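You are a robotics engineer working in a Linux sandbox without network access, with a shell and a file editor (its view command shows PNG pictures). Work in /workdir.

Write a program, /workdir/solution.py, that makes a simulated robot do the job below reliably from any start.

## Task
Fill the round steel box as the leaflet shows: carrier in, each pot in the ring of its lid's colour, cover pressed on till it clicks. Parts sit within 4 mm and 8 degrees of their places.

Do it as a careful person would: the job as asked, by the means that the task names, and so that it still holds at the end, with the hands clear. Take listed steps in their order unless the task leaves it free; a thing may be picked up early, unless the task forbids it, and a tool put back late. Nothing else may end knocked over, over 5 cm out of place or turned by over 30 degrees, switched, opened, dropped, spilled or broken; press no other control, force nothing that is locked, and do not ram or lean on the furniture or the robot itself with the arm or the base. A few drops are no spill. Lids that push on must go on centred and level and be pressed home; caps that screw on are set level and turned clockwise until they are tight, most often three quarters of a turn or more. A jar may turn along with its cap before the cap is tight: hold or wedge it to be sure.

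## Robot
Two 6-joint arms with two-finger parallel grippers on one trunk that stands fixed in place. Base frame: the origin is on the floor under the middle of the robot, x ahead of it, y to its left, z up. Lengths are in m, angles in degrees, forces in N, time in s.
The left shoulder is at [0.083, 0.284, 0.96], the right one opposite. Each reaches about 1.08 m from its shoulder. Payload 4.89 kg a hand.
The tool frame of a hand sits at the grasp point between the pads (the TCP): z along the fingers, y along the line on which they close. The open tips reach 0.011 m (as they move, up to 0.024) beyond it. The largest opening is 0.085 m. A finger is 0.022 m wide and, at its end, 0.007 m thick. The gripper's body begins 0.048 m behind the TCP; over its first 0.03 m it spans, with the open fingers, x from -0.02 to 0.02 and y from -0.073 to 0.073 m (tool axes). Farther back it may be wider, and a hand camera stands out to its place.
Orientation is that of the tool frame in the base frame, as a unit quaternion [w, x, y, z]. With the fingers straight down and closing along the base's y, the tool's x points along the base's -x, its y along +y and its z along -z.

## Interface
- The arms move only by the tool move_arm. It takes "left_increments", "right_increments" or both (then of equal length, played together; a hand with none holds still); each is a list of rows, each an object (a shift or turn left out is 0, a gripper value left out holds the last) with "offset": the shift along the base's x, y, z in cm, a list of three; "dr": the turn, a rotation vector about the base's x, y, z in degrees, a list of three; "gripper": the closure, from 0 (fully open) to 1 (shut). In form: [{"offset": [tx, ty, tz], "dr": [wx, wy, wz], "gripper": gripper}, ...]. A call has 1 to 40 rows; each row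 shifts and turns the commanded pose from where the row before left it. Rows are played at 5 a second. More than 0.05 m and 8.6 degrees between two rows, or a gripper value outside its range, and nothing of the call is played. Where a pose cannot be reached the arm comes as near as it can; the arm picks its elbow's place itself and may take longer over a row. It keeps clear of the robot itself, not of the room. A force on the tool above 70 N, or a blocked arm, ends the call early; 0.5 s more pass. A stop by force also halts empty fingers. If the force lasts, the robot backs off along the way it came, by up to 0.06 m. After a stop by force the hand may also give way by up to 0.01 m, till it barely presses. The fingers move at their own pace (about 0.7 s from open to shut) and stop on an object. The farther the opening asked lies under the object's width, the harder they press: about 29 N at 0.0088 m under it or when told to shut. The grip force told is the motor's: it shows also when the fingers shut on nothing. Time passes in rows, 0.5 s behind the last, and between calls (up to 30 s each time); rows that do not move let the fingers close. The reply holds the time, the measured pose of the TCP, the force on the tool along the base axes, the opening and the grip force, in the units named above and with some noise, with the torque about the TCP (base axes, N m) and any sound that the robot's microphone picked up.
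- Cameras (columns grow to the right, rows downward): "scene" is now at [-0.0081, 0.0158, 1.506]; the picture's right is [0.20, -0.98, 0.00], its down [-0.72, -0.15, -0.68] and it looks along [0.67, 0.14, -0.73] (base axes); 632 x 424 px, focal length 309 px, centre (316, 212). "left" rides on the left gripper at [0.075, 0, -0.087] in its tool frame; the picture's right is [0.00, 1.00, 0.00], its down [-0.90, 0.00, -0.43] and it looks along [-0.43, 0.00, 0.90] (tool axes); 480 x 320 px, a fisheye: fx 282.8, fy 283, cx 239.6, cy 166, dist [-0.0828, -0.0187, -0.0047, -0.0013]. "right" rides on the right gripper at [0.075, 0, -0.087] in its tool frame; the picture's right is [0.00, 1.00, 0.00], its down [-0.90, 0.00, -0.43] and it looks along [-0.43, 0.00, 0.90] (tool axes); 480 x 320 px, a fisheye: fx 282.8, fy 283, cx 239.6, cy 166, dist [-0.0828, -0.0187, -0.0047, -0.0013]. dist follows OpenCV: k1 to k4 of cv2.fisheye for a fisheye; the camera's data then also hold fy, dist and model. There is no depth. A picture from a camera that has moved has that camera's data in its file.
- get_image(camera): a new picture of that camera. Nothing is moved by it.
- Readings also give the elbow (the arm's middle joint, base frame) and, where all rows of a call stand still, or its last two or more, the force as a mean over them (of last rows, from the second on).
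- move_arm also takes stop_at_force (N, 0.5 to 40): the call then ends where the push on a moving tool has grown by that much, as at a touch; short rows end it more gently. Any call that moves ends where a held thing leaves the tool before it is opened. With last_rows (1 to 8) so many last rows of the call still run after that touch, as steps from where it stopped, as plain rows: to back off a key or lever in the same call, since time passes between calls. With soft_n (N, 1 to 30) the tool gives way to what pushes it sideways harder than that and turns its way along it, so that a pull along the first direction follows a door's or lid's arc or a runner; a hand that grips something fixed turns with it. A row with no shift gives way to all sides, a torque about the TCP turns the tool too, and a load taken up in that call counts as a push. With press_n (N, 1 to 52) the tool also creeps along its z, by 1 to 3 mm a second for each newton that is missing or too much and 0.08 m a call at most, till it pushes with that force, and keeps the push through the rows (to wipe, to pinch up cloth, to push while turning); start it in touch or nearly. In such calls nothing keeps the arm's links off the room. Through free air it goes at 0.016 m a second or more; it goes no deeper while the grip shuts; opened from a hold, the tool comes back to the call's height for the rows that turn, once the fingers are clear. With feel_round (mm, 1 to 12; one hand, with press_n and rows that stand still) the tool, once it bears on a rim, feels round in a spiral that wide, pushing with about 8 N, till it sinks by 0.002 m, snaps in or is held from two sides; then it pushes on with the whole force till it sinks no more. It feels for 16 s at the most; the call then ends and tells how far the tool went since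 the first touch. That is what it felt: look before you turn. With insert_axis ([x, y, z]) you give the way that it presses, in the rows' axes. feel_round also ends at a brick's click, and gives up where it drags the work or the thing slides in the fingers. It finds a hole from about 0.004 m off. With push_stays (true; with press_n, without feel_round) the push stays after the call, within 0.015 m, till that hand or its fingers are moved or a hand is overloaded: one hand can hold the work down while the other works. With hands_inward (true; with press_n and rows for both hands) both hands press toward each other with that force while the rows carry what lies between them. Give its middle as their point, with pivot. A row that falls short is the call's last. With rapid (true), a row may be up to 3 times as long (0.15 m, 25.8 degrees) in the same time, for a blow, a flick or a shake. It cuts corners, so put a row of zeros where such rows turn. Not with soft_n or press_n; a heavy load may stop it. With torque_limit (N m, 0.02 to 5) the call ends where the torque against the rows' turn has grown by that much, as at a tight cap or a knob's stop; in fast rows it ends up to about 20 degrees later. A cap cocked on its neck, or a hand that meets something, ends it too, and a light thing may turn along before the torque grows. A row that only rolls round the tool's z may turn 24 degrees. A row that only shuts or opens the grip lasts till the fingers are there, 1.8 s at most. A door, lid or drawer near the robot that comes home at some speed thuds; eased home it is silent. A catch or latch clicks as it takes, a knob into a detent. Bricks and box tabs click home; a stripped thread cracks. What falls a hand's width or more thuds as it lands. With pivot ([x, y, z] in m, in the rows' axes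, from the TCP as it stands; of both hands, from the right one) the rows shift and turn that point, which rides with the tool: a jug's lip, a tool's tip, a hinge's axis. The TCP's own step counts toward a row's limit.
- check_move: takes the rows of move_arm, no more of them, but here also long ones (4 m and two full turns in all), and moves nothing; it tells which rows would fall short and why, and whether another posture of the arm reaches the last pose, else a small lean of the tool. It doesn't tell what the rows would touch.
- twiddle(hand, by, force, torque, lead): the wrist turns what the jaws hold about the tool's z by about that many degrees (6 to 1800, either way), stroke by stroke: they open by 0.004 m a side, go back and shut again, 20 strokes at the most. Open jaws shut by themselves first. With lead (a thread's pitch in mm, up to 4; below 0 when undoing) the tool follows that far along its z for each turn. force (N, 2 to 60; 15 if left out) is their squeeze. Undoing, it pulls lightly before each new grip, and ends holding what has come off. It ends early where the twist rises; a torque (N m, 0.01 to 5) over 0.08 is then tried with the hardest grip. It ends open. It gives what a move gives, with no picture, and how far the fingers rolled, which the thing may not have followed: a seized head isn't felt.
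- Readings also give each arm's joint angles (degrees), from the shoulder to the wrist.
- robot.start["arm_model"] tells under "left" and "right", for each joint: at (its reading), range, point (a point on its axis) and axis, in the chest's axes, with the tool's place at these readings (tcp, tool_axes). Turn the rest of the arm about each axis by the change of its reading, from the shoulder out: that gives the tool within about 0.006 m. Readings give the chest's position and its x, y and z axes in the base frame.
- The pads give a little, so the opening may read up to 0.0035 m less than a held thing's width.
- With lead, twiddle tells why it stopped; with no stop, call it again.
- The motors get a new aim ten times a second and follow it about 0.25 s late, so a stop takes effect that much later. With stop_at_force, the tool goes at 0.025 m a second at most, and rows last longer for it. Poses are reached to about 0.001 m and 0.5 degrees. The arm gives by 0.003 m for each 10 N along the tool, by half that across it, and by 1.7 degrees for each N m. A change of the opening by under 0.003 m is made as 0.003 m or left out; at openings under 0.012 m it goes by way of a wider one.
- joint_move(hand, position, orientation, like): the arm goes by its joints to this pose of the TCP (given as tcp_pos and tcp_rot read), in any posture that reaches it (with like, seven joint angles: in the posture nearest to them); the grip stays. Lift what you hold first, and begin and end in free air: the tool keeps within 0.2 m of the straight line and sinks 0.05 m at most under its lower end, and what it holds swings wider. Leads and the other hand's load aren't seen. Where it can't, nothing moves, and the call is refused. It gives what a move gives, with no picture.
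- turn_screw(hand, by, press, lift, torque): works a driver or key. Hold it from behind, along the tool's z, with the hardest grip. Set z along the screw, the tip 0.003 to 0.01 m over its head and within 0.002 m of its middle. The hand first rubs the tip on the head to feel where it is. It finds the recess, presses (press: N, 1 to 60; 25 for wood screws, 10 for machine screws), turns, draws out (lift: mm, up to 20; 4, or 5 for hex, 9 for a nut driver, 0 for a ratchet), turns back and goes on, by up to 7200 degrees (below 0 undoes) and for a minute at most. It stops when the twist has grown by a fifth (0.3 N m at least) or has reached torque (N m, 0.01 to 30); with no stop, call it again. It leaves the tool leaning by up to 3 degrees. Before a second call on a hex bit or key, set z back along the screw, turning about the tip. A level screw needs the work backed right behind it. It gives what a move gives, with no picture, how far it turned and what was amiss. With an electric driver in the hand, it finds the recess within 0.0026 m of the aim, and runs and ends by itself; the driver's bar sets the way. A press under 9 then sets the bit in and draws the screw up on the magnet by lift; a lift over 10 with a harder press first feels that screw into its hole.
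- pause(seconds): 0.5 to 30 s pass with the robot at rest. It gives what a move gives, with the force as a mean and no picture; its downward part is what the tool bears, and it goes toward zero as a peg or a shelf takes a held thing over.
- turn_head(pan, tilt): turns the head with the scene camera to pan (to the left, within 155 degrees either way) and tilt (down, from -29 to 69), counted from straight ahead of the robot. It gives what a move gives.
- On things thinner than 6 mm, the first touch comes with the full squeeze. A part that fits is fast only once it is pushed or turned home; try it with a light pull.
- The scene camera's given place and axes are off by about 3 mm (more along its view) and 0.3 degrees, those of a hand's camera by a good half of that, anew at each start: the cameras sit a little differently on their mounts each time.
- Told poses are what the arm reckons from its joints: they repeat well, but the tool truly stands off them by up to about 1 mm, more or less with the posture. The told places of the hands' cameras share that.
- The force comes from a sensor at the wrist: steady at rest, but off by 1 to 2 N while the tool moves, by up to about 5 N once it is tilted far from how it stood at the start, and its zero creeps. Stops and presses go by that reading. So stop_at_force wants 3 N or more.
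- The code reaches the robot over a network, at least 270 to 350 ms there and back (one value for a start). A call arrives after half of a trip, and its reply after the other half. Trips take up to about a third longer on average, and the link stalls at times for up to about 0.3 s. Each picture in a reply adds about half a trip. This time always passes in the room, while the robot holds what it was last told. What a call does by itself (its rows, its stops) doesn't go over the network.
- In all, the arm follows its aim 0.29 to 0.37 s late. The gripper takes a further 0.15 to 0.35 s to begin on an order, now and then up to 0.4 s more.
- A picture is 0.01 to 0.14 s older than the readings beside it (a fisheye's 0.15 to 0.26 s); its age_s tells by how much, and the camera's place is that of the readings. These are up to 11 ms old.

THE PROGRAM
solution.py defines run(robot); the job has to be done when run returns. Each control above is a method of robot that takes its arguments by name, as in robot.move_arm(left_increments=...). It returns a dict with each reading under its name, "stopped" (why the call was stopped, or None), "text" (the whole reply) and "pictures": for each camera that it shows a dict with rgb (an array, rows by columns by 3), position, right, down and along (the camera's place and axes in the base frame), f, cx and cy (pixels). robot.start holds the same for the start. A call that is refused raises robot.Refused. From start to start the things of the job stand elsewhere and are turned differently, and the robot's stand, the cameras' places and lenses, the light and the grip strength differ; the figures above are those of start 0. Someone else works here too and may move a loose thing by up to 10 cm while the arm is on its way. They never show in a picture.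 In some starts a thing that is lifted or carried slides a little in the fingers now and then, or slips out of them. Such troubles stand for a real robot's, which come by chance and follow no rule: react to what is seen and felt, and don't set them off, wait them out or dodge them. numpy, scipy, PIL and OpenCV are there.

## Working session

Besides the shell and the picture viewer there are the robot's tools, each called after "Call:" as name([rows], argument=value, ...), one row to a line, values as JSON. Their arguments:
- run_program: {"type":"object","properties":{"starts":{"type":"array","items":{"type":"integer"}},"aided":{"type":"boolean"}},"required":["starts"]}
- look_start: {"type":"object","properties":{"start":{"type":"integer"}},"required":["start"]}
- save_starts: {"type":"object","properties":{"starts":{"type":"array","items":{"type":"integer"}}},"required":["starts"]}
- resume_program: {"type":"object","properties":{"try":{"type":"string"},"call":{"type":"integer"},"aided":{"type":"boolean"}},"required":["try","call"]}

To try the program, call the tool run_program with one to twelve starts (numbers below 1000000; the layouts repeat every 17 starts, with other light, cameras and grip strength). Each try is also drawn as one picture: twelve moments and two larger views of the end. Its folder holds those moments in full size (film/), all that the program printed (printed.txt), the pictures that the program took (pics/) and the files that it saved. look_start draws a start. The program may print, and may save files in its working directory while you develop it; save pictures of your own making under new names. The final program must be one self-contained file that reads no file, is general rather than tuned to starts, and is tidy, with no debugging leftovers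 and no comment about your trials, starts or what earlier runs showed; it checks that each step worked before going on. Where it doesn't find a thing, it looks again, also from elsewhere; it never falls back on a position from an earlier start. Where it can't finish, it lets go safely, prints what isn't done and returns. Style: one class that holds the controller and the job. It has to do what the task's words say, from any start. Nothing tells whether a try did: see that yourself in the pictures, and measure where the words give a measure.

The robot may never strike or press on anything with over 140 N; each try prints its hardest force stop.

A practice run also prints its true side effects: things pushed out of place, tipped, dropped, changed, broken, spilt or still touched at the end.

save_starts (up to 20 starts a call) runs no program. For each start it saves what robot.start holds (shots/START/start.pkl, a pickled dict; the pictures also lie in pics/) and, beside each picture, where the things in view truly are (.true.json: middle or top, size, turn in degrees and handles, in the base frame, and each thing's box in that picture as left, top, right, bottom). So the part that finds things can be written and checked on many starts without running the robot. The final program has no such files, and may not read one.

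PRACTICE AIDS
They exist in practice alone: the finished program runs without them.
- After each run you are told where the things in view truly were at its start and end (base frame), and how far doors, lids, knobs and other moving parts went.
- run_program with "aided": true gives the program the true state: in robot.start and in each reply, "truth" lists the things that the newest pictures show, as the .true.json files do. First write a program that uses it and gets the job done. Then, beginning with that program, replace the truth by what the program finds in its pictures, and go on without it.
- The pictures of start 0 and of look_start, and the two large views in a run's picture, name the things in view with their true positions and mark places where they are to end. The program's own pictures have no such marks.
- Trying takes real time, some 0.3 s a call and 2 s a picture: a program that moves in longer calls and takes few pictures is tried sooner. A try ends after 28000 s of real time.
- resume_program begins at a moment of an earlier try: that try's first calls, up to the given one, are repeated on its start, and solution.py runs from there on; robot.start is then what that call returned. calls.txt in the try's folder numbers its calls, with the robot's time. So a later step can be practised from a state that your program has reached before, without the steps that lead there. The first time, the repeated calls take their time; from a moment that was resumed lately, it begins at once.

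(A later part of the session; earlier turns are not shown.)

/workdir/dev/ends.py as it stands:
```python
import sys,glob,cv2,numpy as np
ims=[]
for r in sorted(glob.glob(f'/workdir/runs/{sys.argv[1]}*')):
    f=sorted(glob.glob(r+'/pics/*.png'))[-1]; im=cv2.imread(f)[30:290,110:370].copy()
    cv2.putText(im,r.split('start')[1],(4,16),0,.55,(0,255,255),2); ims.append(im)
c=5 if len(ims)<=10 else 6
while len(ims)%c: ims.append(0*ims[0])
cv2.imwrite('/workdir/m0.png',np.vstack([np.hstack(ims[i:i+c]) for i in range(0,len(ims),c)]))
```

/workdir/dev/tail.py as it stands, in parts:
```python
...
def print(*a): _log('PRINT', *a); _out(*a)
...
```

Call:
run_program(starts=[110,111,112,113,114,115,116,117,118,119])

```text
start 110: the program ran to its end; ended at 347 s after 182 calls; force stops 0; side effects: none; picture: runs/020_start110/film.png
truly, at the start (base frame, m): round steel box middle [0.787, 0.2, 0.757], turned -45.0 degrees; pot carrier middle [0.623, 0.351, 0.772], turned -25.0 degrees; almond pot middle [0.882, -0.146, 0.769], turned 35.0 degrees; cashew pot middle [0.474, 0.264, 0.769], turned -163.0 degrees; pistachio pot middle [0.699, -0.005, 0.769], turned 124.0 degrees; turmeric pot middle [0.618, 0.123, 0.769], turned -69.0 degrees; cardamom pot middle [0.818, -0.103, 0.769], turned -100.0 degrees; saffron pot middle [0.751, -0.053, 0.769], turned -34.0 degrees; clear cover middle [0.935, 0.047, 0.774], turned -47.0 degrees; leaflet middle [0.956, 0.369, 0.873], turned -45.0 degrees
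truly, at the end (base frame, m): round steel box middle [0.787, 0.2, 0.757], turned -45.0 degrees; pot carrier middle [0.787, 0.2, 0.776], turned -45.0 degrees; almond pot middle [0.842, 0.184, 0.773], turned 45.0 degrees; cashew pot middle [0.827, 0.239, 0.773], turned 173.0 degrees; pistachio pot middle [0.773, 0.254, 0.773], turned 124.0 degrees; turmeric pot middle [0.733, 0.214, 0.773], turned -54.0 degrees; cardamom pot middle [0.747, 0.161, 0.773], turned -95.0 degrees; saffron pot middle [0.801, 0.146, 0.773], turned 0.0 degrees; clear cover middle [0.787, 0.2, 0.802], turned -7.0 degrees
truly, parts that move: red gift box left inner wall turns from 90 (shut) to 0 (open) degrees: 0 at the start, 0 to 0 on the way, 0 at the end; red gift box left wall top turns from 90 (shut) to 0 (open) degrees: 0 at the start, 0 to 0 on the way, 0 at the end; red gift box left outer wall turns from 90 (shut) to 0 (open) degrees: -0 at the start, -0 to -0 on the way, -0 at the end; red gift box left front ear turns from 90 (shut) to 0 (open) degrees: -0 at the start, -0 to -0 on the way, -0 at the end; red gift box left back ear turns from 90 (shut) to 0 (open) degrees: 0 at the start, 0 to 0 on the way, 0 at the end; red gift box front wall turns from 90 (shut) to 0 (open) degrees: 0 at the start, 0 to 0 on the way, 0 at the end; red gift box left lid wing turns from 90 (shut) to 0 (open) degrees: 0 at the start, 0 to 0 on the way, 0 at the end
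The box is filled and its cover is on.

start 111: the program ran to its end; ended at 360 s after 192 calls; force stops 0; side effects: none; picture: runs/020_start111/film.png
truly, at the start (base frame, m): round steel box middle [0.716, 0.059, 0.757], turned -45.0 degrees; pot carrier middle [0.556, 0.221, 0.772], turned -24.0 degrees; almond pot middle [0.416, 0.056, 0.769], turned 172.0 degrees; cashew pot middle [0.647, -0.078, 0.769], turned 21.0 degrees; pistachio pot middle [0.678, -0.197, 0.769], turned 42.0 degrees; turmeric pot middle [0.467, -0.031, 0.769], turned -144.0 degrees; cardamom pot middle [0.763, -0.246, 0.769], turned 62.0 degrees; saffron pot middle [0.562, -0.02, 0.769], turned 161.0 degrees; clear cover middle [0.836, -0.122, 0.774], turned -135.0 degrees; leaflet middle [0.851, 0.253, 0.873], turned -44.0 degrees; red gift box left inner wall middle [0.942, -0.315, 0.741], turned to 0.0 degrees (shut 90.0, open 0.0); red gift box left front ear middle [0.94, -0.439, 0.741], turned to -0.0 degrees (shut 90.0, open 0.0)
truly, at the end (base frame, m): round steel box middle [0.716, 0.059, 0.757], turned -45.0 degrees; pot carrier middle [0.717, 0.059, 0.776], turned -45.0 degrees; almond pot middle [0.771, 0.043, 0.773], turned 88.0 degrees; cashew pot middle [0.757, 0.099, 0.773], turned -1.0 degrees; pistachio pot middle [0.702, 0.113, 0.773], turned 82.0 degrees; turmeric pot middle [0.663, 0.074, 0.773], turned -131.0 degrees; cardamom pot middle [0.678, 0.02, 0.773], turned 36.0 degrees; saffron pot middle [0.731, 0.005, 0.773], turned -165.0 degrees; clear cover middle [0.716, 0.059, 0.802], turned -135.0 degrees
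truly, parts that move: red gift box left inner wall turns from 90 (shut) to 0 (open) degrees: 0 at the start, 0 to 0 on the way, 0 at the end; red gift box left front ear turns from 90 (shut) to 0 (open) degrees: -0 at the start, -0 to -0 on the way, -0 at the end; red gift box left wall top turns from 90 (shut) to 0 (open) degrees: 0 at the start, 0 to 0 on the way, 0 at the end; red gift box left outer wall turns from 90 (shut) to 0 (open) degrees: -0 at the start, -0 to -0 on the way, -0 at the end; red gift box left back ear turns from 90 (shut) to 0 (open) degrees: 0 at the start, 0 to 0 on the way, 0 at the end; red gift box front wall turns from 90 (shut) to 0 (open) degrees: 0 at the start, 0 to 0 on the way, 0 at the end; red gift box left lid wing turns from 90 (shut) to 0 (open) degrees: 0 at the start, 0 to 0 on the way, 0 at the end
The box is filled and its cover is on.

start 112: the program ran to its end; ended at 456 s after 222 calls; force stops 0; side effects: none; picture: runs/020_start112/film.png
truly, at the start (base frame, m): round steel box middle [0.873, 0.135, 0.757], turned -48.0 degrees; pot carrier middle [0.706, 0.276, 0.772], turned -32.0 degrees; almond pot middle [0.629, -0.008, 0.769], turned -164.0 degrees; cashew pot middle [0.598, 0.163, 0.769], turned -13.0 degrees; pistachio pot middle [0.791, -0.021, 0.769], turned -78.0 degrees; turmeric pot middle [0.578, 0.079, 0.769], turned -44.0 degrees; cardamom pot middle [0.806, -0.162, 0.769], turned -54.0 degrees; saffron pot middle [0.662, 0.101, 0.769], turned -32.0 degrees; clear cover middle [0.978, -0.085, 0.774], turned -49.0 degrees
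truly, at the end (base frame, m): round steel box middle [0.873, 0.135, 0.757], turned -48.0 degrees; pot carrier middle [0.873, 0.135, 0.776], turned -45.0 degrees; almond pot middle [0.927, 0.12, 0.773], turned 111.0 degrees; cashew pot middle [0.913, 0.174, 0.773], turned -33.0 degrees; pistachio pot middle [0.859, 0.189, 0.773], turned -38.0 degrees; turmeric pot middle [0.819, 0.149, 0.773], turned -29.0 degrees; cardamom pot middle [0.834, 0.095, 0.773], turned -34.0 degrees; saffron pot middle [0.887, 0.081, 0.773], turned 3.0 degrees; clear cover middle [0.873, 0.135, 0.802], turned -25.0 degrees
truly, parts that move: red gift box left inner wall turns from 90 (shut) to 0 (open) degrees: 0 at the start, 0 to 0 on the way, 0 at the end; red gift box left wall top turns from 90 (shut) to 0 (open) degrees: 0 at the start, 0 to 0 on the way, 0 at the end; red gift box left front ear turns from 90 (shut) to 0 (open) degrees: -0 at the start, -0 to -0 on the way, -0 at the end; red gift box left outer wall turns from 90 (shut) to 0 (open) degrees: -0 at the start, -0 to -0 on the way, -0 at the end; red gift box left back ear turns from 90 (shut) to 0 (open) degrees: 0 at the start, 0 to 0 on the way, 0 at the end; red gift box left lid wing turns from 90 (shut) to 0 (open) degrees: 0 at the start, 0 to 0 on the way, 0 at the end
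Trouble: cover is no longer where it was.
The box is filled and its cover is on.

start 113: the program ran to its end; ended at 334 s after 183 calls; force stops 0; side effects: none; picture: runs/020_start113/film.png
truly, at the start (base frame, m): round steel box middle [0.716, 0.2, 0.757], turned -45.0 degrees; pot carrier middle [0.564, 0.377, 0.772], turned -29.0 degrees; almond pot middle [0.613, 0.031, 0.769], turned 65.0 degrees; cashew pot middle [0.384, 0.24, 0.769], turned 23.0 degrees; pistachio pot middle [0.677, -0.066, 0.769], turned -58.0 degrees; turmeric pot middle [0.539, 0.173, 0.769], turned 128.0 degrees; cardamom pot middle [0.753, -0.112, 0.769], turned -73.0 degrees; saffron pot middle [0.476, 0.107, 0.769], turned 15.0 degrees; clear cover middle [0.857, 0.035, 0.774], turned -49.0 degrees; leaflet middle [0.885, 0.369, 0.873], turned -45.0 degrees; red gift box left inner wall middle [0.942, -0.173, 0.741], turned to 0.0 degrees (shut 90.0, open 0.0); red gift box left front ear middle [0.94, -0.297, 0.741], turned to -0.0 degrees (shut 90.0, open 0.0); red gift box left wall top middle [0.967, -0.199, 0.741], turned to 0.0 degrees (shut 90.0, open 0.0); red gift box left outer wall middle [0.994, -0.226, 0.741], turned to -0.0 degrees (shut 90.0, open 0.0)
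truly, at the end (base frame, m): round steel box middle [0.716, 0.2, 0.757], turned -45.0 degrees; pot carrier middle [0.717, 0.2, 0.776], turned -45.0 degrees; almond pot middle [0.772, 0.187, 0.773], turned -9.0 degrees; cashew pot middle [0.757, 0.24, 0.773], turned -1.0 degrees; pistachio pot middle [0.702, 0.255, 0.773], turned -23.0 degrees; turmeric pot middle [0.663, 0.215, 0.773], turned 141.0 degrees; cardamom pot middle [0.678, 0.161, 0.773], turned -97.0 degrees; saffron pot middle [0.732, 0.146, 0.773], turned 50.0 degrees; clear cover middle [0.716, 0.2, 0.802], turned -48.0 degrees
truly, parts that move: red gift box left inner wall turns from 90 (shut) to 0 (open) degrees: 0 at the start, 0 to 0 on the way, 0 at the end; red gift box left front ear turns from 90 (shut) to 0 (open) degrees: -0 at the start, -0 to -0 on the way, -0 at the end; red gift box left wall top turns from 90 (shut) to 0 (open) degrees: 0 at the start, 0 to 0 on the way, 0 at the end; red gift box left outer wall turns from 90 (shut) to 0 (open) degrees: -0 at the start, -0 to -0 on the way, -0 at the end; red gift box left back ear turns from 90 (shut) to 0 (open) degrees: 0 at the start, 0 to 0 on the way, 0 at the end; red gift box front wall turns from 90 (shut) to 0 (open) degrees: 0 at the start, 0 to 0 on the way, 0 at the end; red gift box left lid wing turns from 90 (shut) to 0 (open) degrees: 0 at the start, 0 to 0 on the way, 0 at the end
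The box is filled and its cover is on.

start 114: the program ran to its end; ended at 369 s after 192 calls; force stops 0; side effects: none; picture: runs/020_start114/film.png
truly, at the start (base frame, m): round steel box middle [0.752, 0.094, 0.757], turned -45.0 degrees; pot carrier middle [0.578, 0.228, 0.772], turned -14.0 degrees; almond pot middle [0.768, -0.117, 0.769], turned -73.0 degrees; cashew pot middle [0.611, 0.014, 0.769], turned 152.0 degrees; pistachio pot middle [0.696, -0.053, 0.769], turned -14.0 degrees; turmeric pot middle [0.444, 0.112, 0.769], turned -67.0 degrees; cardamom pot middle [0.866, -0.251, 0.769], turned -42.0 degrees; saffron pot middle [0.631, -0.131, 0.769], turned -98.0 degrees; clear cover middle [0.92, -0.045, 0.774], turned -52.0 degrees; leaflet middle [0.92, 0.263, 0.873], turned -45.0 degrees
truly, at the end (base frame, m): round steel box middle [0.752, 0.094, 0.757], turned -45.0 degrees; pot carrier middle [0.751, 0.094, 0.776], turned -45.0 degrees; almond pot middle [0.806, 0.079, 0.773], turned -158.0 degrees; cashew pot middle [0.791, 0.133, 0.773], turned 126.0 degrees; pistachio pot middle [0.737, 0.147, 0.773], turned 25.0 degrees; turmeric pot middle [0.698, 0.109, 0.773], turned -52.0 degrees; cardamom pot middle [0.712, 0.054, 0.773], turned -67.0 degrees; saffron pot middle [0.765, 0.039, 0.773], turned -64.0 degrees; clear cover middle [0.752, 0.094, 0.802], turned -43.0 degrees
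truly, parts that move: red gift box left inner wall turns from 90 (shut) to 0 (open) degrees: 0 at the start, 0 to 0 on the way, 0 at the end; red gift box left wall top turns from 90 (shut) to 0 (open) degrees: 0 at the start, 0 to 0 on the way, 0 at the end; red gift box left outer wall turns from 90 (shut) to 0 (open) degrees: -0 at the start, -0 to -0 on the way, -0 at the end; red gift box left front ear turns from 90 (shut) to 0 (open) degrees: -0 at the start, -0 to -0 on the way, -0 at the end; red gift box left back ear turns from 90 (shut) to 0 (open) degrees: 0 at the start, 0 to 0 on the way, 0 at the end; red gift box front wall turns from 90 (shut) to 0 (open) degrees: 0 at the start, 0 to 0 on the way, 0 at the end; red gift box left lid wing turns from 90 (shut) to 0 (open) degrees: 0 at the start, 0 to 0 on the way, 0 at the end
The box is filled and its cover is on.

start 115: the program ran to its end; ended at 366 s after 194 calls; force stops 0; side effects: none; picture: runs/020_start115/film.png
truly, at the start (base frame, m): round steel box middle [0.783, 0.123, 0.757], turned -46.0 degrees; pot carrier middle [0.64, 0.276, 0.772], turned -25.0 degrees; almond pot middle [0.687, -0.007, 0.769], turned -40.0 degrees; cashew pot middle [0.503, 0.172, 0.769], turned 159.0 degrees; pistachio pot middle [0.763, -0.103, 0.769], turned -20.0 degrees; turmeric pot middle [0.585, 0.118, 0.769], turned -46.0 degrees; cardamom pot middle [0.858, -0.161, 0.769], turned -42.0 degrees; saffron pot middle [0.608, 0.045, 0.769], turned -60.0 degrees; clear cover middle [0.957, -0.013, 0.774], turned -44.0 degrees; leaflet middle [0.956, 0.298, 0.873], turned -45.0 degrees; red gift box left inner wall middle [1.012, -0.244, 0.741], turned to 0.0 degrees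 (shut 90.0, open 0.0); red gift box left front ear middle [1.01, -0.368, 0.741], turned to -0.0 degrees (shut 90.0, open 0.0)
truly, at the end (base frame, m): round steel box middle [0.783, 0.123, 0.757], turned -46.0 degrees; pot carrier middle [0.783, 0.124, 0.776], turned -45.0 degrees; almond pot middle [0.838, 0.11, 0.773], turned -124.0 degrees; cashew pot middle [0.823, 0.164, 0.773], turned 140.0 degrees; pistachio pot middle [0.768, 0.178, 0.773], turned 16.0 degrees; turmeric pot middle [0.729, 0.138, 0.773], turned -36.0 degrees; cardamom pot middle [0.744, 0.084, 0.773], turned -67.0 degrees; saffron pot middle [0.798, 0.07, 0.773], turned -29.0 degrees; clear cover middle [0.783, 0.123, 0.802], turned -43.0 degrees
truly, parts that move: red gift box left inner wall turns from 90 (shut) to 0 (open) degrees: 0 at the start, 0 to 0 on the way, 0 at the end; red gift box left front ear turns from 90 (shut) to 0 (open) degrees: -0 at the start, -0 to -0 on the way, -0 at the end; red gift box left wall top turns from 90 (shut) to 0 (open) degrees: 0 at the start, 0 to 0 on the way, 0 at the end; red gift box left outer wall turns from 90 (shut) to 0 (open) degrees: -0 at the start, -0 to -0 on the way, -0 at the end; red gift box left back ear turns from 90 (shut) to 0 (open) degrees: 0 at the start, 0 to 0 on the way, 0 at the end; red gift box left lid wing turns from 90 (shut) to 0 (open) degrees: 0 at the start, 0 to 0 on the way, 0 at the end
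The box is filled and its cover is on.

start 116: the program ran to its end; ended at 368 s after 194 calls; force stops 0; side effects: none; picture: runs/020_start116/film.png
truly, at the start (base frame, m): round steel box middle [0.787, 0.129, 0.757], turned -45.0 degrees; pot carrier middle [0.635, 0.281, 0.772], turned -32.0 degrees; almond pot middle [0.662, 0.041, 0.769], turned -51.0 degrees; cashew pot middle [0.526, 0.157, 0.769], turned 21.0 degrees; pistachio pot middle [0.606, -0.01, 0.769], turned 16.0 degrees; turmeric pot middle [0.598, 0.099, 0.769], turned -60.0 degrees; cardamom pot middle [0.913, -0.234, 0.769], turned -174.0 degrees; saffron pot middle [0.774, -0.089, 0.769], turned -80.0 degrees; clear cover middle [0.945, -0.005, 0.774], turned -44.0 degrees; leaflet middle [0.945, 0.299, 0.873], turned -43.0 degrees; red gift box left inner wall middle [1.012, -0.244, 0.741], turned to 0.0 degrees (shut 90.0, open 0.0); red gift box left front ear middle [1.01, -0.368, 0.741], turned to -0.0 degrees (shut 90.0, open 0.0); red gift box left wall top middle [1.038, -0.27, 0.741], turned to 0.0 degrees (shut 90.0, open 0.0)
truly, at the end (base frame, m): round steel box middle [0.787, 0.129, 0.757], turned -45.0 degrees; pot carrier middle [0.788, 0.13, 0.776], turned -45.0 degrees; almond pot middle [0.843, 0.115, 0.773], turned -135.0 degrees; cashew pot middle [0.828, 0.169, 0.773], turned -5.0 degrees; pistachio pot middle [0.774, 0.184, 0.773], turned 56.0 degrees; turmeric pot middle [0.734, 0.144, 0.773], turned -45.0 degrees; cardamom pot middle [0.748, 0.091, 0.773], turned 166.0 degrees; saffron pot middle [0.803, 0.076, 0.773], turned -45.0 degrees; clear cover middle [0.787, 0.129, 0.802], turned -38.0 degrees
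truly, parts that move: red gift box left inner wall turns from 90 (shut) to 0 (open) degrees: 0 at the start, 0 to 0 on the way, 0 at the end; red gift box left front ear turns from 90 (shut) to 0 (open) degrees: -0 at the start, -0 to -0 on the way, -0 at the end; red gift box left wall top turns from 90 (shut) to 0 (open) degrees: 0 at the start, 0 to 0 on the way, 0 at the end; red gift box left outer wall turns from 90 (shut) to 0 (open) degrees: -0 at the start, -0 to -0 on the way, -0 at the end; red gift box left back ear turns from 90 (shut) to 0 (open) degrees: 0 at the start, 0 to 0 on the way, 0 at the end; red gift box front wall turns from 90 (shut) to 0 (open) degrees: 0 at the start, 0 to 0 on the way, 0 at the end; red gift box left lid wing turns from 90 (shut) to 0 (open) degrees: 0 at the start, 0 to 0 on the way, 0 at the end
The box is filled and its cover is on.

start 117: the program ran to its end; ended at 350 s after 184 calls; force stops 0; side effects: none; picture: runs/020_start117/film.png
truly, at the start (base frame, m): round steel box middle [0.858, 0.2, 0.757], turned -45.0 degrees; pot carrier middle [0.711, 0.347, 0.772], turned -25.0 degrees; almond pot middle [0.758, 0.076, 0.769], turned 168.0 degrees; cashew pot middle [0.552, 0.253, 0.769], turned 150.0 degrees; pistachio pot middle [0.812, 0.011, 0.769], turned -61.0 degrees; turmeric pot middle [0.86, -0.052, 0.769], turned 49.0 degrees; cardamom pot middle [0.893, -0.139, 0.769], turned 137.0 degrees; saffron pot middle [0.617, 0.203, 0.769], turned 66.0 degrees; clear cover middle [1.004, 0.054, 0.774], turned -42.0 degrees
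truly, at the end (base frame, m): round steel box middle [0.858, 0.2, 0.757], turned -45.0 degrees; pot carrier middle [0.859, 0.199, 0.776], turned -45.0 degrees; almond pot middle [0.912, 0.184, 0.773], turned 83.0 degrees; cashew pot middle [0.898, 0.238, 0.773], turned 125.0 degrees; pistachio pot middle [0.844, 0.253, 0.773], turned -36.0 degrees; turmeric pot middle [0.806, 0.214, 0.773], turned 99.0 degrees; cardamom pot middle [0.82, 0.16, 0.773], turned -174.0 degrees; saffron pot middle [0.873, 0.145, 0.773], turned 101.0 degrees; clear cover middle [0.858, 0.2, 0.802], turned 8.0 degrees
truly, parts that move: red gift box left inner wall turns from 90 (shut) to 0 (open) degrees: 0 at the start, 0 to 0 on the way, 0 at the end; red gift box left wall top turns from 90 (shut) to 0 (open) degrees: 0 at the start, 0 to 0 on the way, 0 at the end; red gift box left front ear turns from 90 (shut) to 0 (open) degrees: -0 at the start, -0 to -0 on the way, -0 at the end; red gift box left outer wall turns from 90 (shut) to 0 (open) degrees: -0 at the start, -0 to -0 on the way, -0 at the end; red gift box left back ear turns from 90 (shut) to 0 (open) degrees: 0 at the start, 0 to 0 on the way, 0 at the end; red gift box front wall turns from 90 (shut) to 0 (open) degrees: 0 at the start, 0 to 0 on the way, 0 at the end; red gift box left lid wing turns from 90 (shut) to 0 (open) degrees: 0 at the start, 0 to 0 on the way, 0 at the end
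The box is filled and its cover is on.

start 118: the program ran to its end; ended at 383 s after 191 calls; force stops 0; side effects: none; picture: runs/020_start118/film.png
truly, at the start (base frame, m): round steel box middle [0.716, 0.059, 0.757], turned -45.0 degrees; pot carrier middle [0.551, 0.205, 0.772], turned -20.0 degrees; almond pot middle [0.592, -0.041, 0.769], turned -114.0 degrees; cashew pot middle [0.532, -0.088, 0.769], turned -141.0 degrees; pistachio pot middle [0.655, -0.149, 0.769], turned 8.0 degrees; turmeric pot middle [0.355, 0.057, 0.769], turned 115.0 degrees; cardamom pot middle [0.717, -0.189, 0.769], turned 134.0 degrees; saffron pot middle [0.501, 0.019, 0.769], turned 94.0 degrees; clear cover middle [0.843, -0.103, 0.774], turned -45.0 degrees; leaflet middle [0.889, 0.218, 0.873], turned -45.0 degrees
truly, at the end (base frame, m): round steel box middle [0.716, 0.059, 0.757], turned -45.0 degrees; pot carrier middle [0.717, 0.058, 0.776], turned -45.0 degrees; almond pot middle [0.77, 0.043, 0.773], turned 161.0 degrees; cashew pot middle [0.757, 0.096, 0.773], turned -166.0 degrees; pistachio pot middle [0.702, 0.112, 0.773], turned 3.0 degrees; turmeric pot middle [0.664, 0.072, 0.773], turned 129.0 degrees; cardamom pot middle [0.677, 0.018, 0.773], turned 114.0 degrees; saffron pot middle [0.731, 0.004, 0.773], turned 134.0 degrees; clear cover middle [0.716, 0.059, 0.802], turned -45.0 degrees
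truly, parts that move: red gift box left inner wall turns from 90 (shut) to 0 (open) degrees: 0 at the start, 0 to 0 on the way, 0 at the end; red gift box left wall top turns from 90 (shut) to 0 (open) degrees: 0 at the start, 0 to 0 on the way, 0 at the end; red gift box left outer wall turns from 90 (shut) to 0 (open) degrees: -0 at the start, -0 to -0 on the way, -0 at the end; red gift box left front ear turns from 90 (shut) to 0 (open) degrees: -0 at the start, -0 to -0 on the way, -0 at the end; red gift box left back ear turns from 90 (shut) to 0 (open) degrees: 0 at the start, 0 to 0 on the way, 0 at the end; red gift box left lid wing turns from 90 (shut) to 0 (open) degrees: 0 at the start, 0 to 0 on the way, 0 at the end
The box is filled and its cover is on.

start 119: the program ran to its end; ended at 374 s after 198 calls; force stops 0; side effects: none; picture: runs/020_start119/film.png
truly, at the start (base frame, m): round steel box middle [0.787, 0.2, 0.757], turned -45.0 degrees; pot carrier middle [0.602, 0.333, 0.772], turned -30.0 degrees; almond pot middle [0.625, 0.072, 0.769], turned 166.0 degrees; cashew pot middle [0.67, -0.006, 0.769], turned -170.0 degrees; pistachio pot middle [0.828, -0.081, 0.769], turned 144.0 degrees; turmeric pot middle [0.489, 0.199, 0.769], turned -80.0 degrees; cardamom pot middle [0.881, -0.146, 0.769], turned 161.0 degrees; saffron pot middle [0.733, 0.032, 0.769], turned -135.0 degrees; clear cover middle [0.933, 0.047, 0.774], turned -49.0 degrees; leaflet middle [0.951, 0.364, 0.873], turned -46.0 degrees
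truly, at the end (base frame, m): round steel box middle [0.787, 0.2, 0.757], turned -45.0 degrees; pot carrier middle [0.787, 0.2, 0.776], turned -45.0 degrees; almond pot middle [0.842, 0.185, 0.773], turned 81.0 degrees; cashew pot middle [0.828, 0.24, 0.773], turned 165.0 degrees; pistachio pot middle [0.774, 0.254, 0.773], turned 109.0 degrees; turmeric pot middle [0.734, 0.214, 0.773], turned -64.0 degrees; cardamom pot middle [0.747, 0.161, 0.773], turned 143.0 degrees; saffron pot middle [0.802, 0.146, 0.773], turned -102.0 degrees; clear cover middle [0.787, 0.2, 0.802], turned -14.0 degrees
truly, parts that move: red gift box left inner wall turns from 90 (shut) to 0 (open) degrees: 0 at the start, 0 to 0 on the way, 0 at the end; red gift box left wall top turns from 90 (shut) to 0 (open) degrees: 0 at the start, 0 to 0 on the way, 0 at the end; red gift box left outer wall turns from 90 (shut) to 0 (open) degrees: -0 at the start, -0 to -0 on the way, -0 at the end; red gift box left front ear turns from 90 (shut) to 0 (open) degrees: -0 at the start, -0 to -0 on the way, -0 at the end; red gift box left back ear turns from 90 (shut) to 0 (open) degrees: 0 at the start, 0 to 0 on the way, 0 at the end; red gift box left lid wing turns from 90 (shut) to 0 (open) degrees: 0 at the start, 0 to 0 on the way, 0 at the end; red gift box front wall turns from 90 (shut) to 0 (open) degrees: 0 at the start, 0 to 0 on the way, 0 at the end
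The box is filled and its cover is on.
```

```bash
cd /workdir && cat dev/ev.sh; bash dev/ev.sh 020 2>&1 | head -60; python dev/ends.py 020; ls runs/020_start112; 
cat > /tmp/m.py <<'E'
import numpy as np
# box, box turn, carrier, carrier turn, almond, cashew, pistachio, turmeric, cardamom, saffron, cover  (true end values of run 020)
D={110:[(.787,.2),-45,(.787,.2),-45,(.842,.184),(.827,.239),(.773,.254),(.733,.214),(.747,.161),(.801,.146),(.787,.2)],
111:[(.716,.059),-45,(.717,.059),-45,(.771,.043),(.757,.099),(.702,.113),(.663,.074),(.678,.02),(.731,.005),(.716,.059)],
112:[(.873,.135),-48,(.873,.135),-45,(.927,.12),(.913,.174),(.859,.189),(.819,.149),(.834,.095),(.887,.081),(.873,.135)],
113:[(.716,.2),-45,(.717,.2),-45,(.772,.187),(.757,.24),(.702,.255),(.663,.215),(.678,.161),(.732,.146),(.716,.2)],
114:[(.752,.094),-45,(.751,.094),-45,(.806,.079),(.791,.133),(.737,.147),(.698,.109),(.712,.054),(.765,.039),(.752,.094)],
115:[(.783,.123),-46,(.783,.124),-45,(.838,.11),(.823,.164),(.768,.178),(.729,.138),(.744,.084),(.798,.07),(.783,.123)],
116:[(.787,.129),-45,(.788,.13),-45,(.843,.115),(.828,.169),(.774,.184),(.734,.144),(.748,.091),(.803,.076),(.787,.129)],
117:[(.858,.2),-45,(.859,.199),-45,(.912,.184),(.898,.238),(.844,.253),(.806,.214),(.82,.16),(.873,.145),(.858,.2)],
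118:[(.716,.059),-45,(.717,.058),-45,(.77,.043),(.757,.096),(.702,.112),(.664,.072),(.677,.018),(.731,.004),(.716,.059)],
119:[(.787,.2),-45,(.787,.2),-45,(.842,.185),(.828,.24),(.774,.254),(.734,.214),(.747,.161),(.802,.146),(.787,.2)]}
A=[30,90,150,-150,-90,-30]
u=lambda a:np.array([np.cos(np.radians(a)),np.sin(np.radians(a))])
for s,d in D.items():
    b,bt,c,ct=np.array(d[0]),d[1],np.array(d[2]),d[3]
    eb=[np.linalg.norm(np.array(p)-b-.056*u(bt+a))*1e3 for p,a in zip(d[4:10],A)]
    ec=[np.linalg.norm(np.array(p)-c-.056*u(ct+a))*1e3 for p,a in zip(d[4:10],A)]
    print(s,'carrier %.1f mm %d deg | worst pot vs box %.1f, vs carrier %.1f mm | cover %.1f mm'%(np.linalg.norm(c-b)*1e3,ct-bt,max(eb),max(ec),np.linalg.norm(np.array(d[10])-b)*1e3))
E
python /tmp/m.py; for s in 110 111 112 113 114 115 116 117 118 119; do echo $s clicks $(grep -c -i click runs/020_start$s/calls.txt) thuds $(grep -c -i thud runs/020_start$s/calls.txt); done
```

```text
#!/bin/bash
for r in /workdir/runs/$1*; do echo "== $(basename $r)"; grep -E "TRUTH|  ! |Trouble|Stopped|Not done|ASIDE|SHORT|> find|left the tool|Traceback|DROP|spot_fallen|PRINT" $r/log.txt | sed -e 's/np.float64//g' -e 's/^ *//' -e 's/(([0-9.]*), ([0-9.]*))//' -e 's/\[(0[^]]*\]//' | cut -c1-${2:-130} | uniq | grep -v "^> find box" ; done
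== 020_start110
grep: /workdir/runs/020_start110/log.txt: No such file or directory
== 020_start111
grep: /workdir/runs/020_start111/log.txt: No such file or directory
== 020_start112
grep: /workdir/runs/020_start112/log.txt: No such file or directory
== 020_start113
grep: /workdir/runs/020_start113/log.txt: No such file or directory
== 020_start114
grep: /workdir/runs/020_start114/log.txt: No such file or directory
== 020_start115
grep: /workdir/runs/020_start115/log.txt: No such file or directory
== 020_start116
grep: /workdir/runs/020_start116/log.txt: No such file or directory
== 020_start117
grep: /workdir/runs/020_start117/log.txt: No such file or directory
== 020_start118
grep: /workdir/runs/020_start118/log.txt: No such file or directory
== 020_start119
grep: /workdir/runs/020_start119/log.txt: No such file or directory
calls.txt
film
film.png
pics
printed.txt
solution.py
110 carrier 0.0 mm 0 deg | worst pot vs box 1.8, vs carrier 1.8 mm | cover 0.0 mm
111 carrier 1.0 mm 0 deg | worst pot vs box 1.8, vs carrier 1.5 mm | cover 0.0 mm
112 carrier 0.0 mm 3 deg | worst pot vs box 3.6, vs carrier 0.7 mm | cover 0.0 mm
113 carrier 1.0 mm 0 deg | worst pot vs box 2.4, vs carrier 1.7 mm | cover 0.0 mm
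114 carrier 1.0 mm 0 deg | worst pot vs box 1.7, vs carrier 1.2 mm | cover 0.0 mm
115 carrier 1.0 mm 1 deg | worst pot vs box 2.7, vs carrier 1.0 mm | cover 0.0 mm
116 carrier 1.4 mm 0 deg | worst pot vs box 2.0, vs carrier 1.0 mm | cover 0.0 mm
117 carrier 1.4 mm 0 deg | worst pot vs box 2.1, vs carrier 1.2 mm | cover 0.0 mm
118 carrier 1.4 mm 0 deg | worst pot vs box 3.0, vs carrier 1.6 mm | cover 0.0 mm
119 carrier 0.0 mm 0 deg | worst pot vs box 1.5, vs carrier 1.5 mm | cover 0.0 mm
110 clicks 0 thuds 0
111 clicks 0 thuds 0
112 clicks 0 thuds 0
113 clicks 0 thuds 0
114 clicks 0 thuds 0
115 clicks 0 thuds 0
116 clicks 0 thuds 0
117 clicks 0 thuds 0
118 clicks 0 thuds 0
119 clicks 0 thuds 0
```

View /workdir/m0.png

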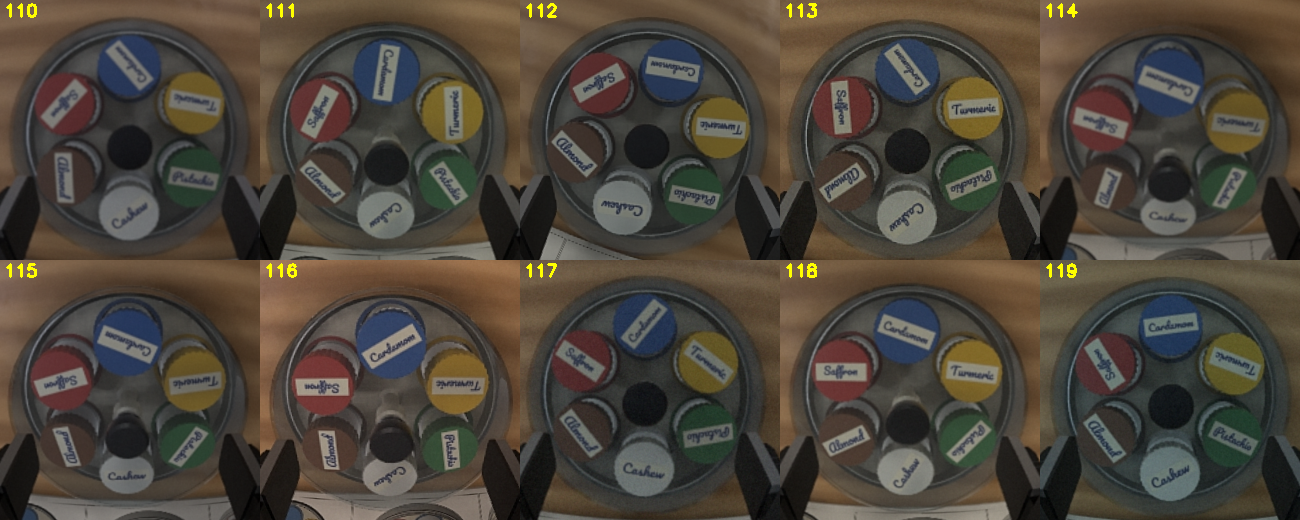

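```bash
cd /workdir && head -3 runs/020_start112/calls.txt | cut -c1-250; tail -14 runs/020_start112/calls.txt | cut -c1-250; for s in runs/020_start*; do echo "$s: $(cat $s/printed.txt | tr '\n' '|')"; done; for s in runs/019_start*; do echo "$s: $(cat $s/printed.txt | tr '\n' '|')"; done; grep -n -i "click" solution.py; sed -n '/^class /,$p' solution.py | sed -n 1,330p
```

```text
1 3.1 s move_arm
2 6.3 s move_arm
3 6.8 s get_image
209 427.6 s move_arm
210 430.6 s move_arm
211 431.0 s get_image
212 434.2 s move_arm
213 434.6 s get_image
214 436.2 s move_arm
215 438.9 s move_arm
216 441.1 s move_arm
217 445.0 s move_arm
218 446.8 s move_arm
219 448.4 s move_arm
220 450.5 s move_arm
221 450.8 s get_image
222 455.6 s move_arm
runs/020_start110: The box is filled and its cover is on.|
runs/020_start111: The box is filled and its cover is on.|
runs/020_start112: Trouble: cover is no longer where it was.|The box is filled and its cover is on.|
runs/020_start113: The box is filled and its cover is on.|
runs/020_start114: The box is filled and its cover is on.|
runs/020_start115: The box is filled and its cover is on.|
runs/020_start116: The box is filled and its cover is on.|
runs/020_start117: The box is filled and its cover is on.|
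runs/020_start118: The box is filled and its cover is on.|
runs/020_start119: The box is filled and its cover is on.|
runs/019_start100: Trouble: red slipped out of the fingers.|Trouble: cover is no longer where it was.|Trouble: cover slipped out of the fingers.|The box is filled and its cover is on.|
runs/019_start101: The box is filled and its cover is on.|
runs/019_start102: Trouble: carrier slipped out of the fingers.|The box is filled and its cover is on.|
runs/019_start103: The box is filled and its cover is on.|
runs/019_start104: Trouble: green is no longer where it was.|The box is filled and its cover is on.|
runs/019_start105: The box is filled and its cover is on.|
runs/019_start106: The box is filled and its cover is on.|
runs/019_start107: The box is filled and its cover is on.|
runs/019_start108: The box is filled and its cover is on.|
runs/019_start109: Trouble: white slipped out of the fingers.|The box is filled and its cover is on.|
615:        self.clicked = False
631:            self.clicked |= any(sound in str(self.readings.get('heard')) for sound in ('snap', 'click'))
960:        self.done = [name for name in ORDER if self.in_place(name) and (name != 'cover' or self.clicked)]
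1158:        """Press the held cover straight down till it clicks."""
1163:            if self.clicked:
1165:        raise RuntimeError('the cover does not click')
1186:                self.clicked = False
class SpiceBoxJob:
    """Finds the parts, fits them one by one and checks the box after each."""

    def __init__(self, robot):
        self.robot = robot
        self.readings = robot.start
        self.aim = {hand: self.tool(hand) for hand in HANDS}
        self.camera_shift = {hand: (camera_pose(robot.start['pictures'][hand]) - self.tool(hand) @ CAMERA_MOUNT)[:3, 3]
                             for hand in HANDS}
        self.mounts = {}       # how each calibrated camera sits off its nominal place
        self.hand = 'left'     # the working hand; the other one is parked
        self.table = USUAL_TABLE_HEIGHT
        self.back = 0.0        # heading toward the leaflet
        self.depths = None     # the table's front edge and the leaflet's foot, along that heading
        self.parts = {}        # poses as last seen
        self.lost = set()      # parts that are no longer where they were last seen
        self.missed = []       # a part's name for each search that did not find it
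        self.vacated = []      # places on the table from which a part was taken
        self.held = None
        self.clicked = False
        self.done = []

    # ------------------------------------------------------------ controller

    def tool(self, hand):
        w, x, y, z = self.readings[hand + '_tcp_rot']
        return frame(self.readings[hand + '_tcp_pos'], Rotation.from_quat([x, y, z, w]).as_matrix())

    def opening(self):
        return self.readings[self.hand + '_grip_width']

    def play(self, rows, **options):
        """Play rows on the working hand; tells whether they were stopped."""
        for first in range(0, len(rows), 40):
            self.readings = self.robot.move_arm(**{self.hand + '_increments': rows[first:first + 40]}, **options)
            self.clicked |= any(sound in str(self.readings.get('heard')) for sound in ('snap', 'click'))
            if self.readings['stopped']:
                self.aim[self.hand] = self.tool(self.hand)
                return True
        return False

    def move(self, target, step=0.035, opening=None, stop_at=None):
        """Go straight to a tool pose; with stop_at, tell whether that force ended the move."""
        start = self.aim[self.hand]
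        path = tool_path(self.hand, start, target, np.linspace(0, 1, 13))
        turn = sum(norm(turn_between(a, b)) for a, b in zip(path, path[1:]))
        count = int(max(norm((target - start)[:3, 3]) / step, turn / 7.5)) + 1
        path = tool_path(self.hand, start, target, np.linspace(0, 1, count + 1))
        rows = [{'offset': (100 * (b - a)[:3, 3]).tolist(), 'dr': turn_between(a, b).tolist()}
                for a, b in zip(path, path[1:])] + [{}]
        if opening is not None:
            rows[0]['gripper'] = 1 - opening / 0.085
        stopped = self.play(rows, **({'stop_at_force': stop_at} if stop_at else {}))
        reached = self.tool(self.hand)
        error = (reached - target)[:3, 3]
        if not stopped and (stop_at or norm(error) < 0.003):
            self.aim[self.hand] = target if stop_at else frame(0.4 * error) @ target
        else:
            self.aim[self.hand] = reached
        if self.held and self.opening() < self.held.grip.width - 0.008:
            name, self.held = self.held.name, None
            self.parts[name] = frame(np.append(reached[:2, 3], self.table))
            self.lost.add(name)
            raise RuntimeError(f'{name} slipped out of the fingers')
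        if not stop_at and (stopped or norm(error) > 0.02):
            raise RuntimeError('the arm did not get where it was sent')
        return stopped

    def set_opening(self, opening):
        self.play([{'gripper': 1 - opening / 0.085}])

    def withdraw(self):
        """Rise till the fingers are over everything."""
        aim = self.aim[self.hand]
        rise = max(self.table + 0.125, self.clear_height(aim, aim, 0.07) + 0.04) - aim[2, 3]
        if rise > 0:
            self.move(frame(rise * way_out(aim)) @ aim, step=0.02)

    def park(self):
        self.withdraw()
        self.move(parking_pose(self.hand), opening=0.085)

    def travel(self, hand, target, opening):
        """Bring an empty hand to a pose in free air, by a detour if the straight way is not free."""
        if hand != self.hand:
            self.park()
            self.hand = hand
        start, parked = self.aim[hand], parking_pose(hand)
        if not self.way_is_free(hand, start, target):
            middle = tool_path(hand, start, target, [0.5])[0]
            detours = [raised(tool_path(hand, middle, parked, [share])[0], 0.04) for share in (0, 0.25, 0.5, 0.75)]
            self.move(next((pose for pose in detours if self.way_is_free(hand, start, pose)
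                            and self.way_is_free(hand, pose, target)), parked))
        self.move(target, opening=opening)

    # ------------------------------------------------------------ room for the hand

    def gaps(self, points, parts):
        """How far points are from the leaflet and from these parts."""
        leaflet = self.depths[1] + np.minimum(0.35 * (points[..., 2] - self.table), 0.1) if self.depths else np.inf
        gaps = leaflet - points @ unit(self.back)
        for name, pose in parts.items():
            local = apply(inv(pose), points)
            r, z = norm(local[..., :2], axis=-1), local[..., 2]
            for inner, outer, bottom, top in PARTS[name].solids:
                gaps = np.minimum(gaps, np.hypot(r - np.clip(r, inner, outer), z - np.clip(z, bottom, top)))
        return gaps

    def clearance(self, hand, tools, opening, parts):
        """The least gap between the hand at these poses and the table, the leaflet or these parts."""
        spheres = hand_spheres(opening)
        centres = spheres[:, :3] @ np.swapaxes(tools[..., :3, :3], -1, -2) + tools[..., None, :3, 3]
        centres = np.concatenate([centres, posture(hand, tools).wrist[..., None, :]], -2)
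        gaps = np.minimum(self.gaps(centres, parts), centres[..., 2] - self.table)
        return (gaps - np.append(spheres[:, 3], 0.065)).min(-1)

    def can_rest(self, name, pose, slack):
        """Whether a pot could be at this pose: inside nothing else, and on the table or against something."""
        core = apply(pose, np.outer([0.022, 0.036], UP))
        others = {other: at for other, at in self.parts.items() if other != name and other not in self.lost}
        solid = {other: at for other, at in others.items() if other == 'box' or other in RINGS and other in self.done}
        over_table = lowest(name, pose) - self.table
        steady = over_table < slack and abs(wrap(4 * lean(pose))) < 20
        return (min(self.gaps(core, solid).min() - 0.022, over_table) > -slack
                and (steady or self.gaps(core, others).min() < 0.033 + slack))

    def way_is_free(self, hand, start, end, without=None):
        path = tool_path(hand, start, end, np.linspace(0.05, 0.95, 19))
        parts = {name: pose for name, pose in self.parts.items() if name != without}
        return posture(hand, path).reachable.all() and self.clearance(hand, path, 0.07, parts).min() > 0.005

    def clear_height(self, start, end, radius, without=None):
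        """The height of the highest part within radius of the way between two poses."""
        way = np.linspace(start[:2, 3], end[:2, 3], 40)
        corners = [solid_corners(pose, solid) for name, pose in self.parts.items() if name != without
                   for solid in PARTS[name].solids if norm(way - pose[:2, 3], axis=1).min() < radius + solid[1] + 0.02]
        return max([self.table] + [points[:, 2].max() for points in corners])

    # ------------------------------------------------------------ looking

    def look(self):
        """A view from the working hand's camera."""
        picture = self.robot.get_image(camera=self.hand)['pictures'][self.hand]
        camera = frame(-self.camera_shift[self.hand]) @ camera_pose(picture)
        view = make_view(picture, camera @ self.mounts.get(self.hand, np.eye(4)))
        view.tool = camera @ inv(CAMERA_MOUNT)
        return masked(view, finger_corners(view.tool, self.opening(), bool(self.held)))

    def gaze(self, point, distance, turn=0, tilt=-10):
        """Look at a point from that distance, with the hand turned and tilted about as asked."""
        turns, tilts = (a.ravel() for a in np.meshgrid(np.arange(0, 360, 10), np.arange(-50, 31, 10)))
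        axes = tool_axes(self.back + turns, tilts)
        tools = frame(point - axes @ apply(CAMERA_MOUNT, distance * UP), axes)
        costs = np.abs(tilts - tilt) + 0.3 * np.abs(wrap(turns - turn))
        for hand in sorted(HANDS, key=lambda hand: hand != self.hand):
            fine = posture(hand, tools).reachable & (self.clearance(hand, tools, 0.085, self.parts) > 0.02)
            if fine.any():
                self.travel(hand, tools[fine][costs[fine].argmin()], 0.085)
                return self.look()
        raise RuntimeError('no camera gets there')

    def gaze_at(self, name, distance=0.22, **how):
        return self.gaze(apply(self.parts[name], 0.025 * UP), distance, **how)

    def unhidden(self, name, view):
        """The view without what the other parts hide of the box or the carrier."""
        if name not in ('box', 'carrier'):
            return view
        hulls = [solid_corners(pose, PARTS[other].solids[0]) for other, pose in self.parts.items() if other in RINGS]
        if 'carrier' in self.parts and name == 'box':
            hulls += [solid_corners(self.parts['carrier'], solid) for solid in PARTS['carrier'].solids]
        return masked(view, hulls)

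    def rests_level(self, pose):
        """Whether a pose is upright on the table or on the box's floor."""
        return lean(pose) < 0.01 and pose[2, 3] < self.table + BOX_FLOOR + 1e-4

    def astray(self, name):
        """Whether a part neither stands on the table nor sits in its place."""
        pose = self.parts[name]
        return not self.in_place(name) and (not self.rests_level(pose) or apart(pose, self.parts['box']) < 0.09)

    def note(self, name, pose):
        """Note a part's pose; what is in the box moves with it."""
        for inside in self.done if name == 'box' else ():
            self.parts[inside] = frame((pose - self.parts['box'])[:3, 3]) @ self.parts[inside]
        self.parts[name] = pose

    def confirm(self, name, view, least):
        """Fit a part where it is thought to be, and keep the fit if at least that share of its edges is met."""
        pose, turn = self.parts[name], 3 * (name == 'carrier')
        if self.rests_level(pose):
            spread, reaches = [0.005, 0.005, 0, 0, 0, turn], (5, 3, 2, 2)
        elif name in RINGS:
            spread, reaches, least = [0.001] * 3 + [1] * 3, (2, 2), min(least, 0.4)
        else:
            spread, reaches, least = [0.003] * 3 + [2, 2, turn], (5, 3, 2, 2), min(least, 0.5)
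        fit = refine([self.unhidden(name, view)], PARTS[name].edges, pose, spread, reaches)
        good = fit.share > least and fit.count > 25
        if good:
            self.note(name, fit.pose)
        return good

    def note_pots(self, view, centre, half):
        """Note the pots that stand on the table within half of centre; gives their colours."""
        best = {}
        for _, guess in candidates(view, pot_edges, frame(np.append(centre[:2], self.table)), half, 0.002, 20):
            fit = refine([view], pot_edges, guess, [0.005, 0.005], (3, 2, 2))
            name, clarity = lid_colour(view, fit.pose) if fit.share > 0.5 else (None, 0)
            elsewhere = name in self.parts and name not in self.lost and apart(fit.pose, self.parts[name]) > 0.12
            if name and name not in self.done and clarity * fit.share > best.get(name, (5 * elsewhere,))[0]:
                best[name] = clarity * fit.share, fit.pose
        self.parts.update({name: pose for name, (_, pose) in best.items()})
        return list(best)

    def spot(self, name, view, centre, half, least):
        """Search a view for a part that stands on the table within half of centre, and note its pose."""
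        if name in RINGS:
            return name in self.note_pots(view, centre, half)
        by_hand = view.fisheye is not None
        edges, turns = PARTS[name].edges, range(0, 60, 10) if name == 'carrier' else [0]
        guesses = [spun(frame(np.append(centre[:2], self.table)), turn) for turn in turns]
        spread = [0.01, 0.01, 0.01 * (by_hand and self.hand not in self.mounts), 0, 0, 10 * (name == 'carrier')]
        fit = best_fit(view, edges, guesses, half, 0.003, spread, reaches=(10, 7, 5, 3, 2, 2) if by_hand else (3, 2, 2))
        if name == 'carrier' and by_hand:
            pose = sort_rings(view, fit.pose)
            fit = pose is not None and refine([view], edges, pose, spread)
        if fit and fit.share > least and fit.count > 60:
            self.note(name, raised(fit.pose, self.table - fit.pose[2, 3]))
            return True
        return False

    def pot_clues(self, name, view):
        """Points on the table or in the box at which a view hints at a fallen pot."""
        box = self.parts['box'][:3, 3]
        grid = np.meshgrid(np.arange(*self.depths, 0.004) - box @ unit(self.back), np.arange(-0.7, 0.45, 0.004))
        points = np.dstack(grid).reshape(-1, 2) @ unit(self.back + np.array([0, 90]))
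        inside = norm(points, axis=1) < 0.095
        hulls = {other: solid_corners(pose, PARTS[other].solids[0]) for other, pose in self.parts.items()
                 if other in (*RINGS, 'box') and other != name}
        spots = lid_spots(masked(view, hulls.values()), name, box + points[~inside] + 0.025 * UP)
        del hulls['box']
        spots += lid_spots(masked(view, hulls.values()), name, box + points[inside] + 0.055 * UP)
        return [point for _, point in sorted(spots, key=lambda spot: -spot[0])]

    def spot_fallen(self, name, point, turn):
        """Look at a point from two sides for a part that rests there anyhow, and note its pose."""
        views = [self.gaze(point, 0.22, turn + side, 0) for side in (90, -30)]
        point = np.append(point[:2], self.table)
        pose = (fallen_pot(views, name, point, partial(self.can_rest, name)) if name in RINGS
                else fallen_disc(views, name, point))
        if pose is None:
            return False
        if lean(pose) < 4 and pose[2, 3] < self.table + 0.003 and apart(pose, self.parts['box']) > 0.1:
            pose = frame(np.append(pose[:2, 3], self.table), levelled(pose)[:3, :3])
        self.parts[name] = pose
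        return True

    def lookouts(self, name=None):
        """Points to search from, with the hand's turn: a part's last place, then all along the table."""
        stops = [(self.parts[name][:3, 3], turn) for turn in (0, 90)] if name in self.parts else []
        side = self.parts['box'][:3, 3] @ unit(self.back + 90)
        for depth, turn in ((self.depths[0] + 0.11, 0), (self.depths[1] - 0.1, 0), (self.depths[0] + 0.16, -90)):
            stops += [(depth * unit(self.back) + (side + shift) * unit(self.back + 90) + self.table * UP, turn)
                      for shift in (0.16, -0.16, -0.4)]
        return stops

    def find(self, name):
        """Search for a part from one place after another, and make sure of it from close by."""
        self.lost.add(name)
        checked, misses, sure = [], self.missed.count(name), 0.5 if name == 'box' else 0.65
        for point, turn in self.lookouts(name):
            with suppress(RuntimeError):
                view = self.gaze(point, 0.32, turn + 60 * misses)
                found = (self.spot(name, view, point, 0.24, 0.5)
                         and self.spot(name, self.gaze_at(name), self.parts[name][:3, 3], 0.04, sure))
                if not found and name != 'box' and self.hand in self.mounts:
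                    clues = self.pot_clues(name, view) if name in RINGS else [point + 0.04 * UP]
                    clues = [clue for clue in clues if sum(norm(clue - old) < 0.03 for old in checked) < 2][:2]
                    checked += clues
                    found = any(self.spot_fallen(name, clue, 60 * misses) for clue in clues)
                if found:
                    self.lost.remove(name)
                    return
        self.missed.append(name)
        raise RuntimeError(f'{name} was not found')

    def scan_room(self):
        """Find the box, the carrier, the cover, the leaflet and the table's edge with the head."""
        pan, tilt = self.readings['head pan, tilt']
        for turn in (0, 25, -25, 55, -55):
            if turn:
                self.readings = self.robot.turn_head(pan=pan + turn, tilt=tilt)
            picture = self.robot.get_image(camera='scene')['pictures']['scene']
            view = make_view(picture, camera_pose(picture))
            eye, along = view.pose[:3, 3], view.pose[:3, 2]
            for rise in (0, -0.04, 0.04, -0.08, 0.08):
                self.table, self.parts = USUAL_TABLE_HEIGHT + rise, {}
                centre = eye + along * (self.table - eye[2]) / along[2]
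                if self.spot('carrier', view, centre, 0.45, 0.5):
                    rest = masked(view, [solid_corners(self.parts['carrier'], (0, 0.1, 0, 0.03))])
                    if self.spot('box', rest, centre, 0.45, 0.6):
                        self.spot('cover', rest, centre, 0.45, 0.5)
                        return self.take_bearings(view)
        raise RuntimeError('the box and the carrier were not found')

    def take_bearings(self, view):
        """The leaflet's foot tells the back of the table; its front edge gives the exact heading."""
        box = self.parts['box'][:3, 3]
        back, to_leaflet, _ = straight_edge(view, box, np.arange(-180, 180, 2), np.arange(0.1, 0.26, 0.002), 0.12,
                                            lambda step: step[..., 2])
        front, to_edge, _ = straight_edge(view, box, back + np.arange(174, 186.1, 0.5), np.arange(0.12, 0.5, 0.002),
                                          0.3, lambda step: norm(step, axis=-1))
        self.back = wrap(front + 180)
        self.depths = box @ unit(self.back) - to_edge, box @ unit(self.back) + to_leaflet

    def calibrate(self, hand, name):
        """Learn how a camera sits on its hand from several views of one part; the first gives the table's height."""
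        first = not self.mounts
        for _ in range(3):
            views = []
            for turn, tilt in ((0, 0), (90, 0), (180, -30), (-90, 0)):
                if hand != self.hand:
                    self.travel(hand, parking_pose(hand), 0.085)
                view = self.gaze_at(name, 0.21, turn=turn, tilt=tilt)
                before = self.parts[name]
                if not self.spot(name, self.unhidden(name, view), before[:3, 3], 0.05, 0.3):
                    self.find(name)
                elif self.hand == hand:
                    views = [] if apart(before, self.parts[name]) > 0.015 else views
```

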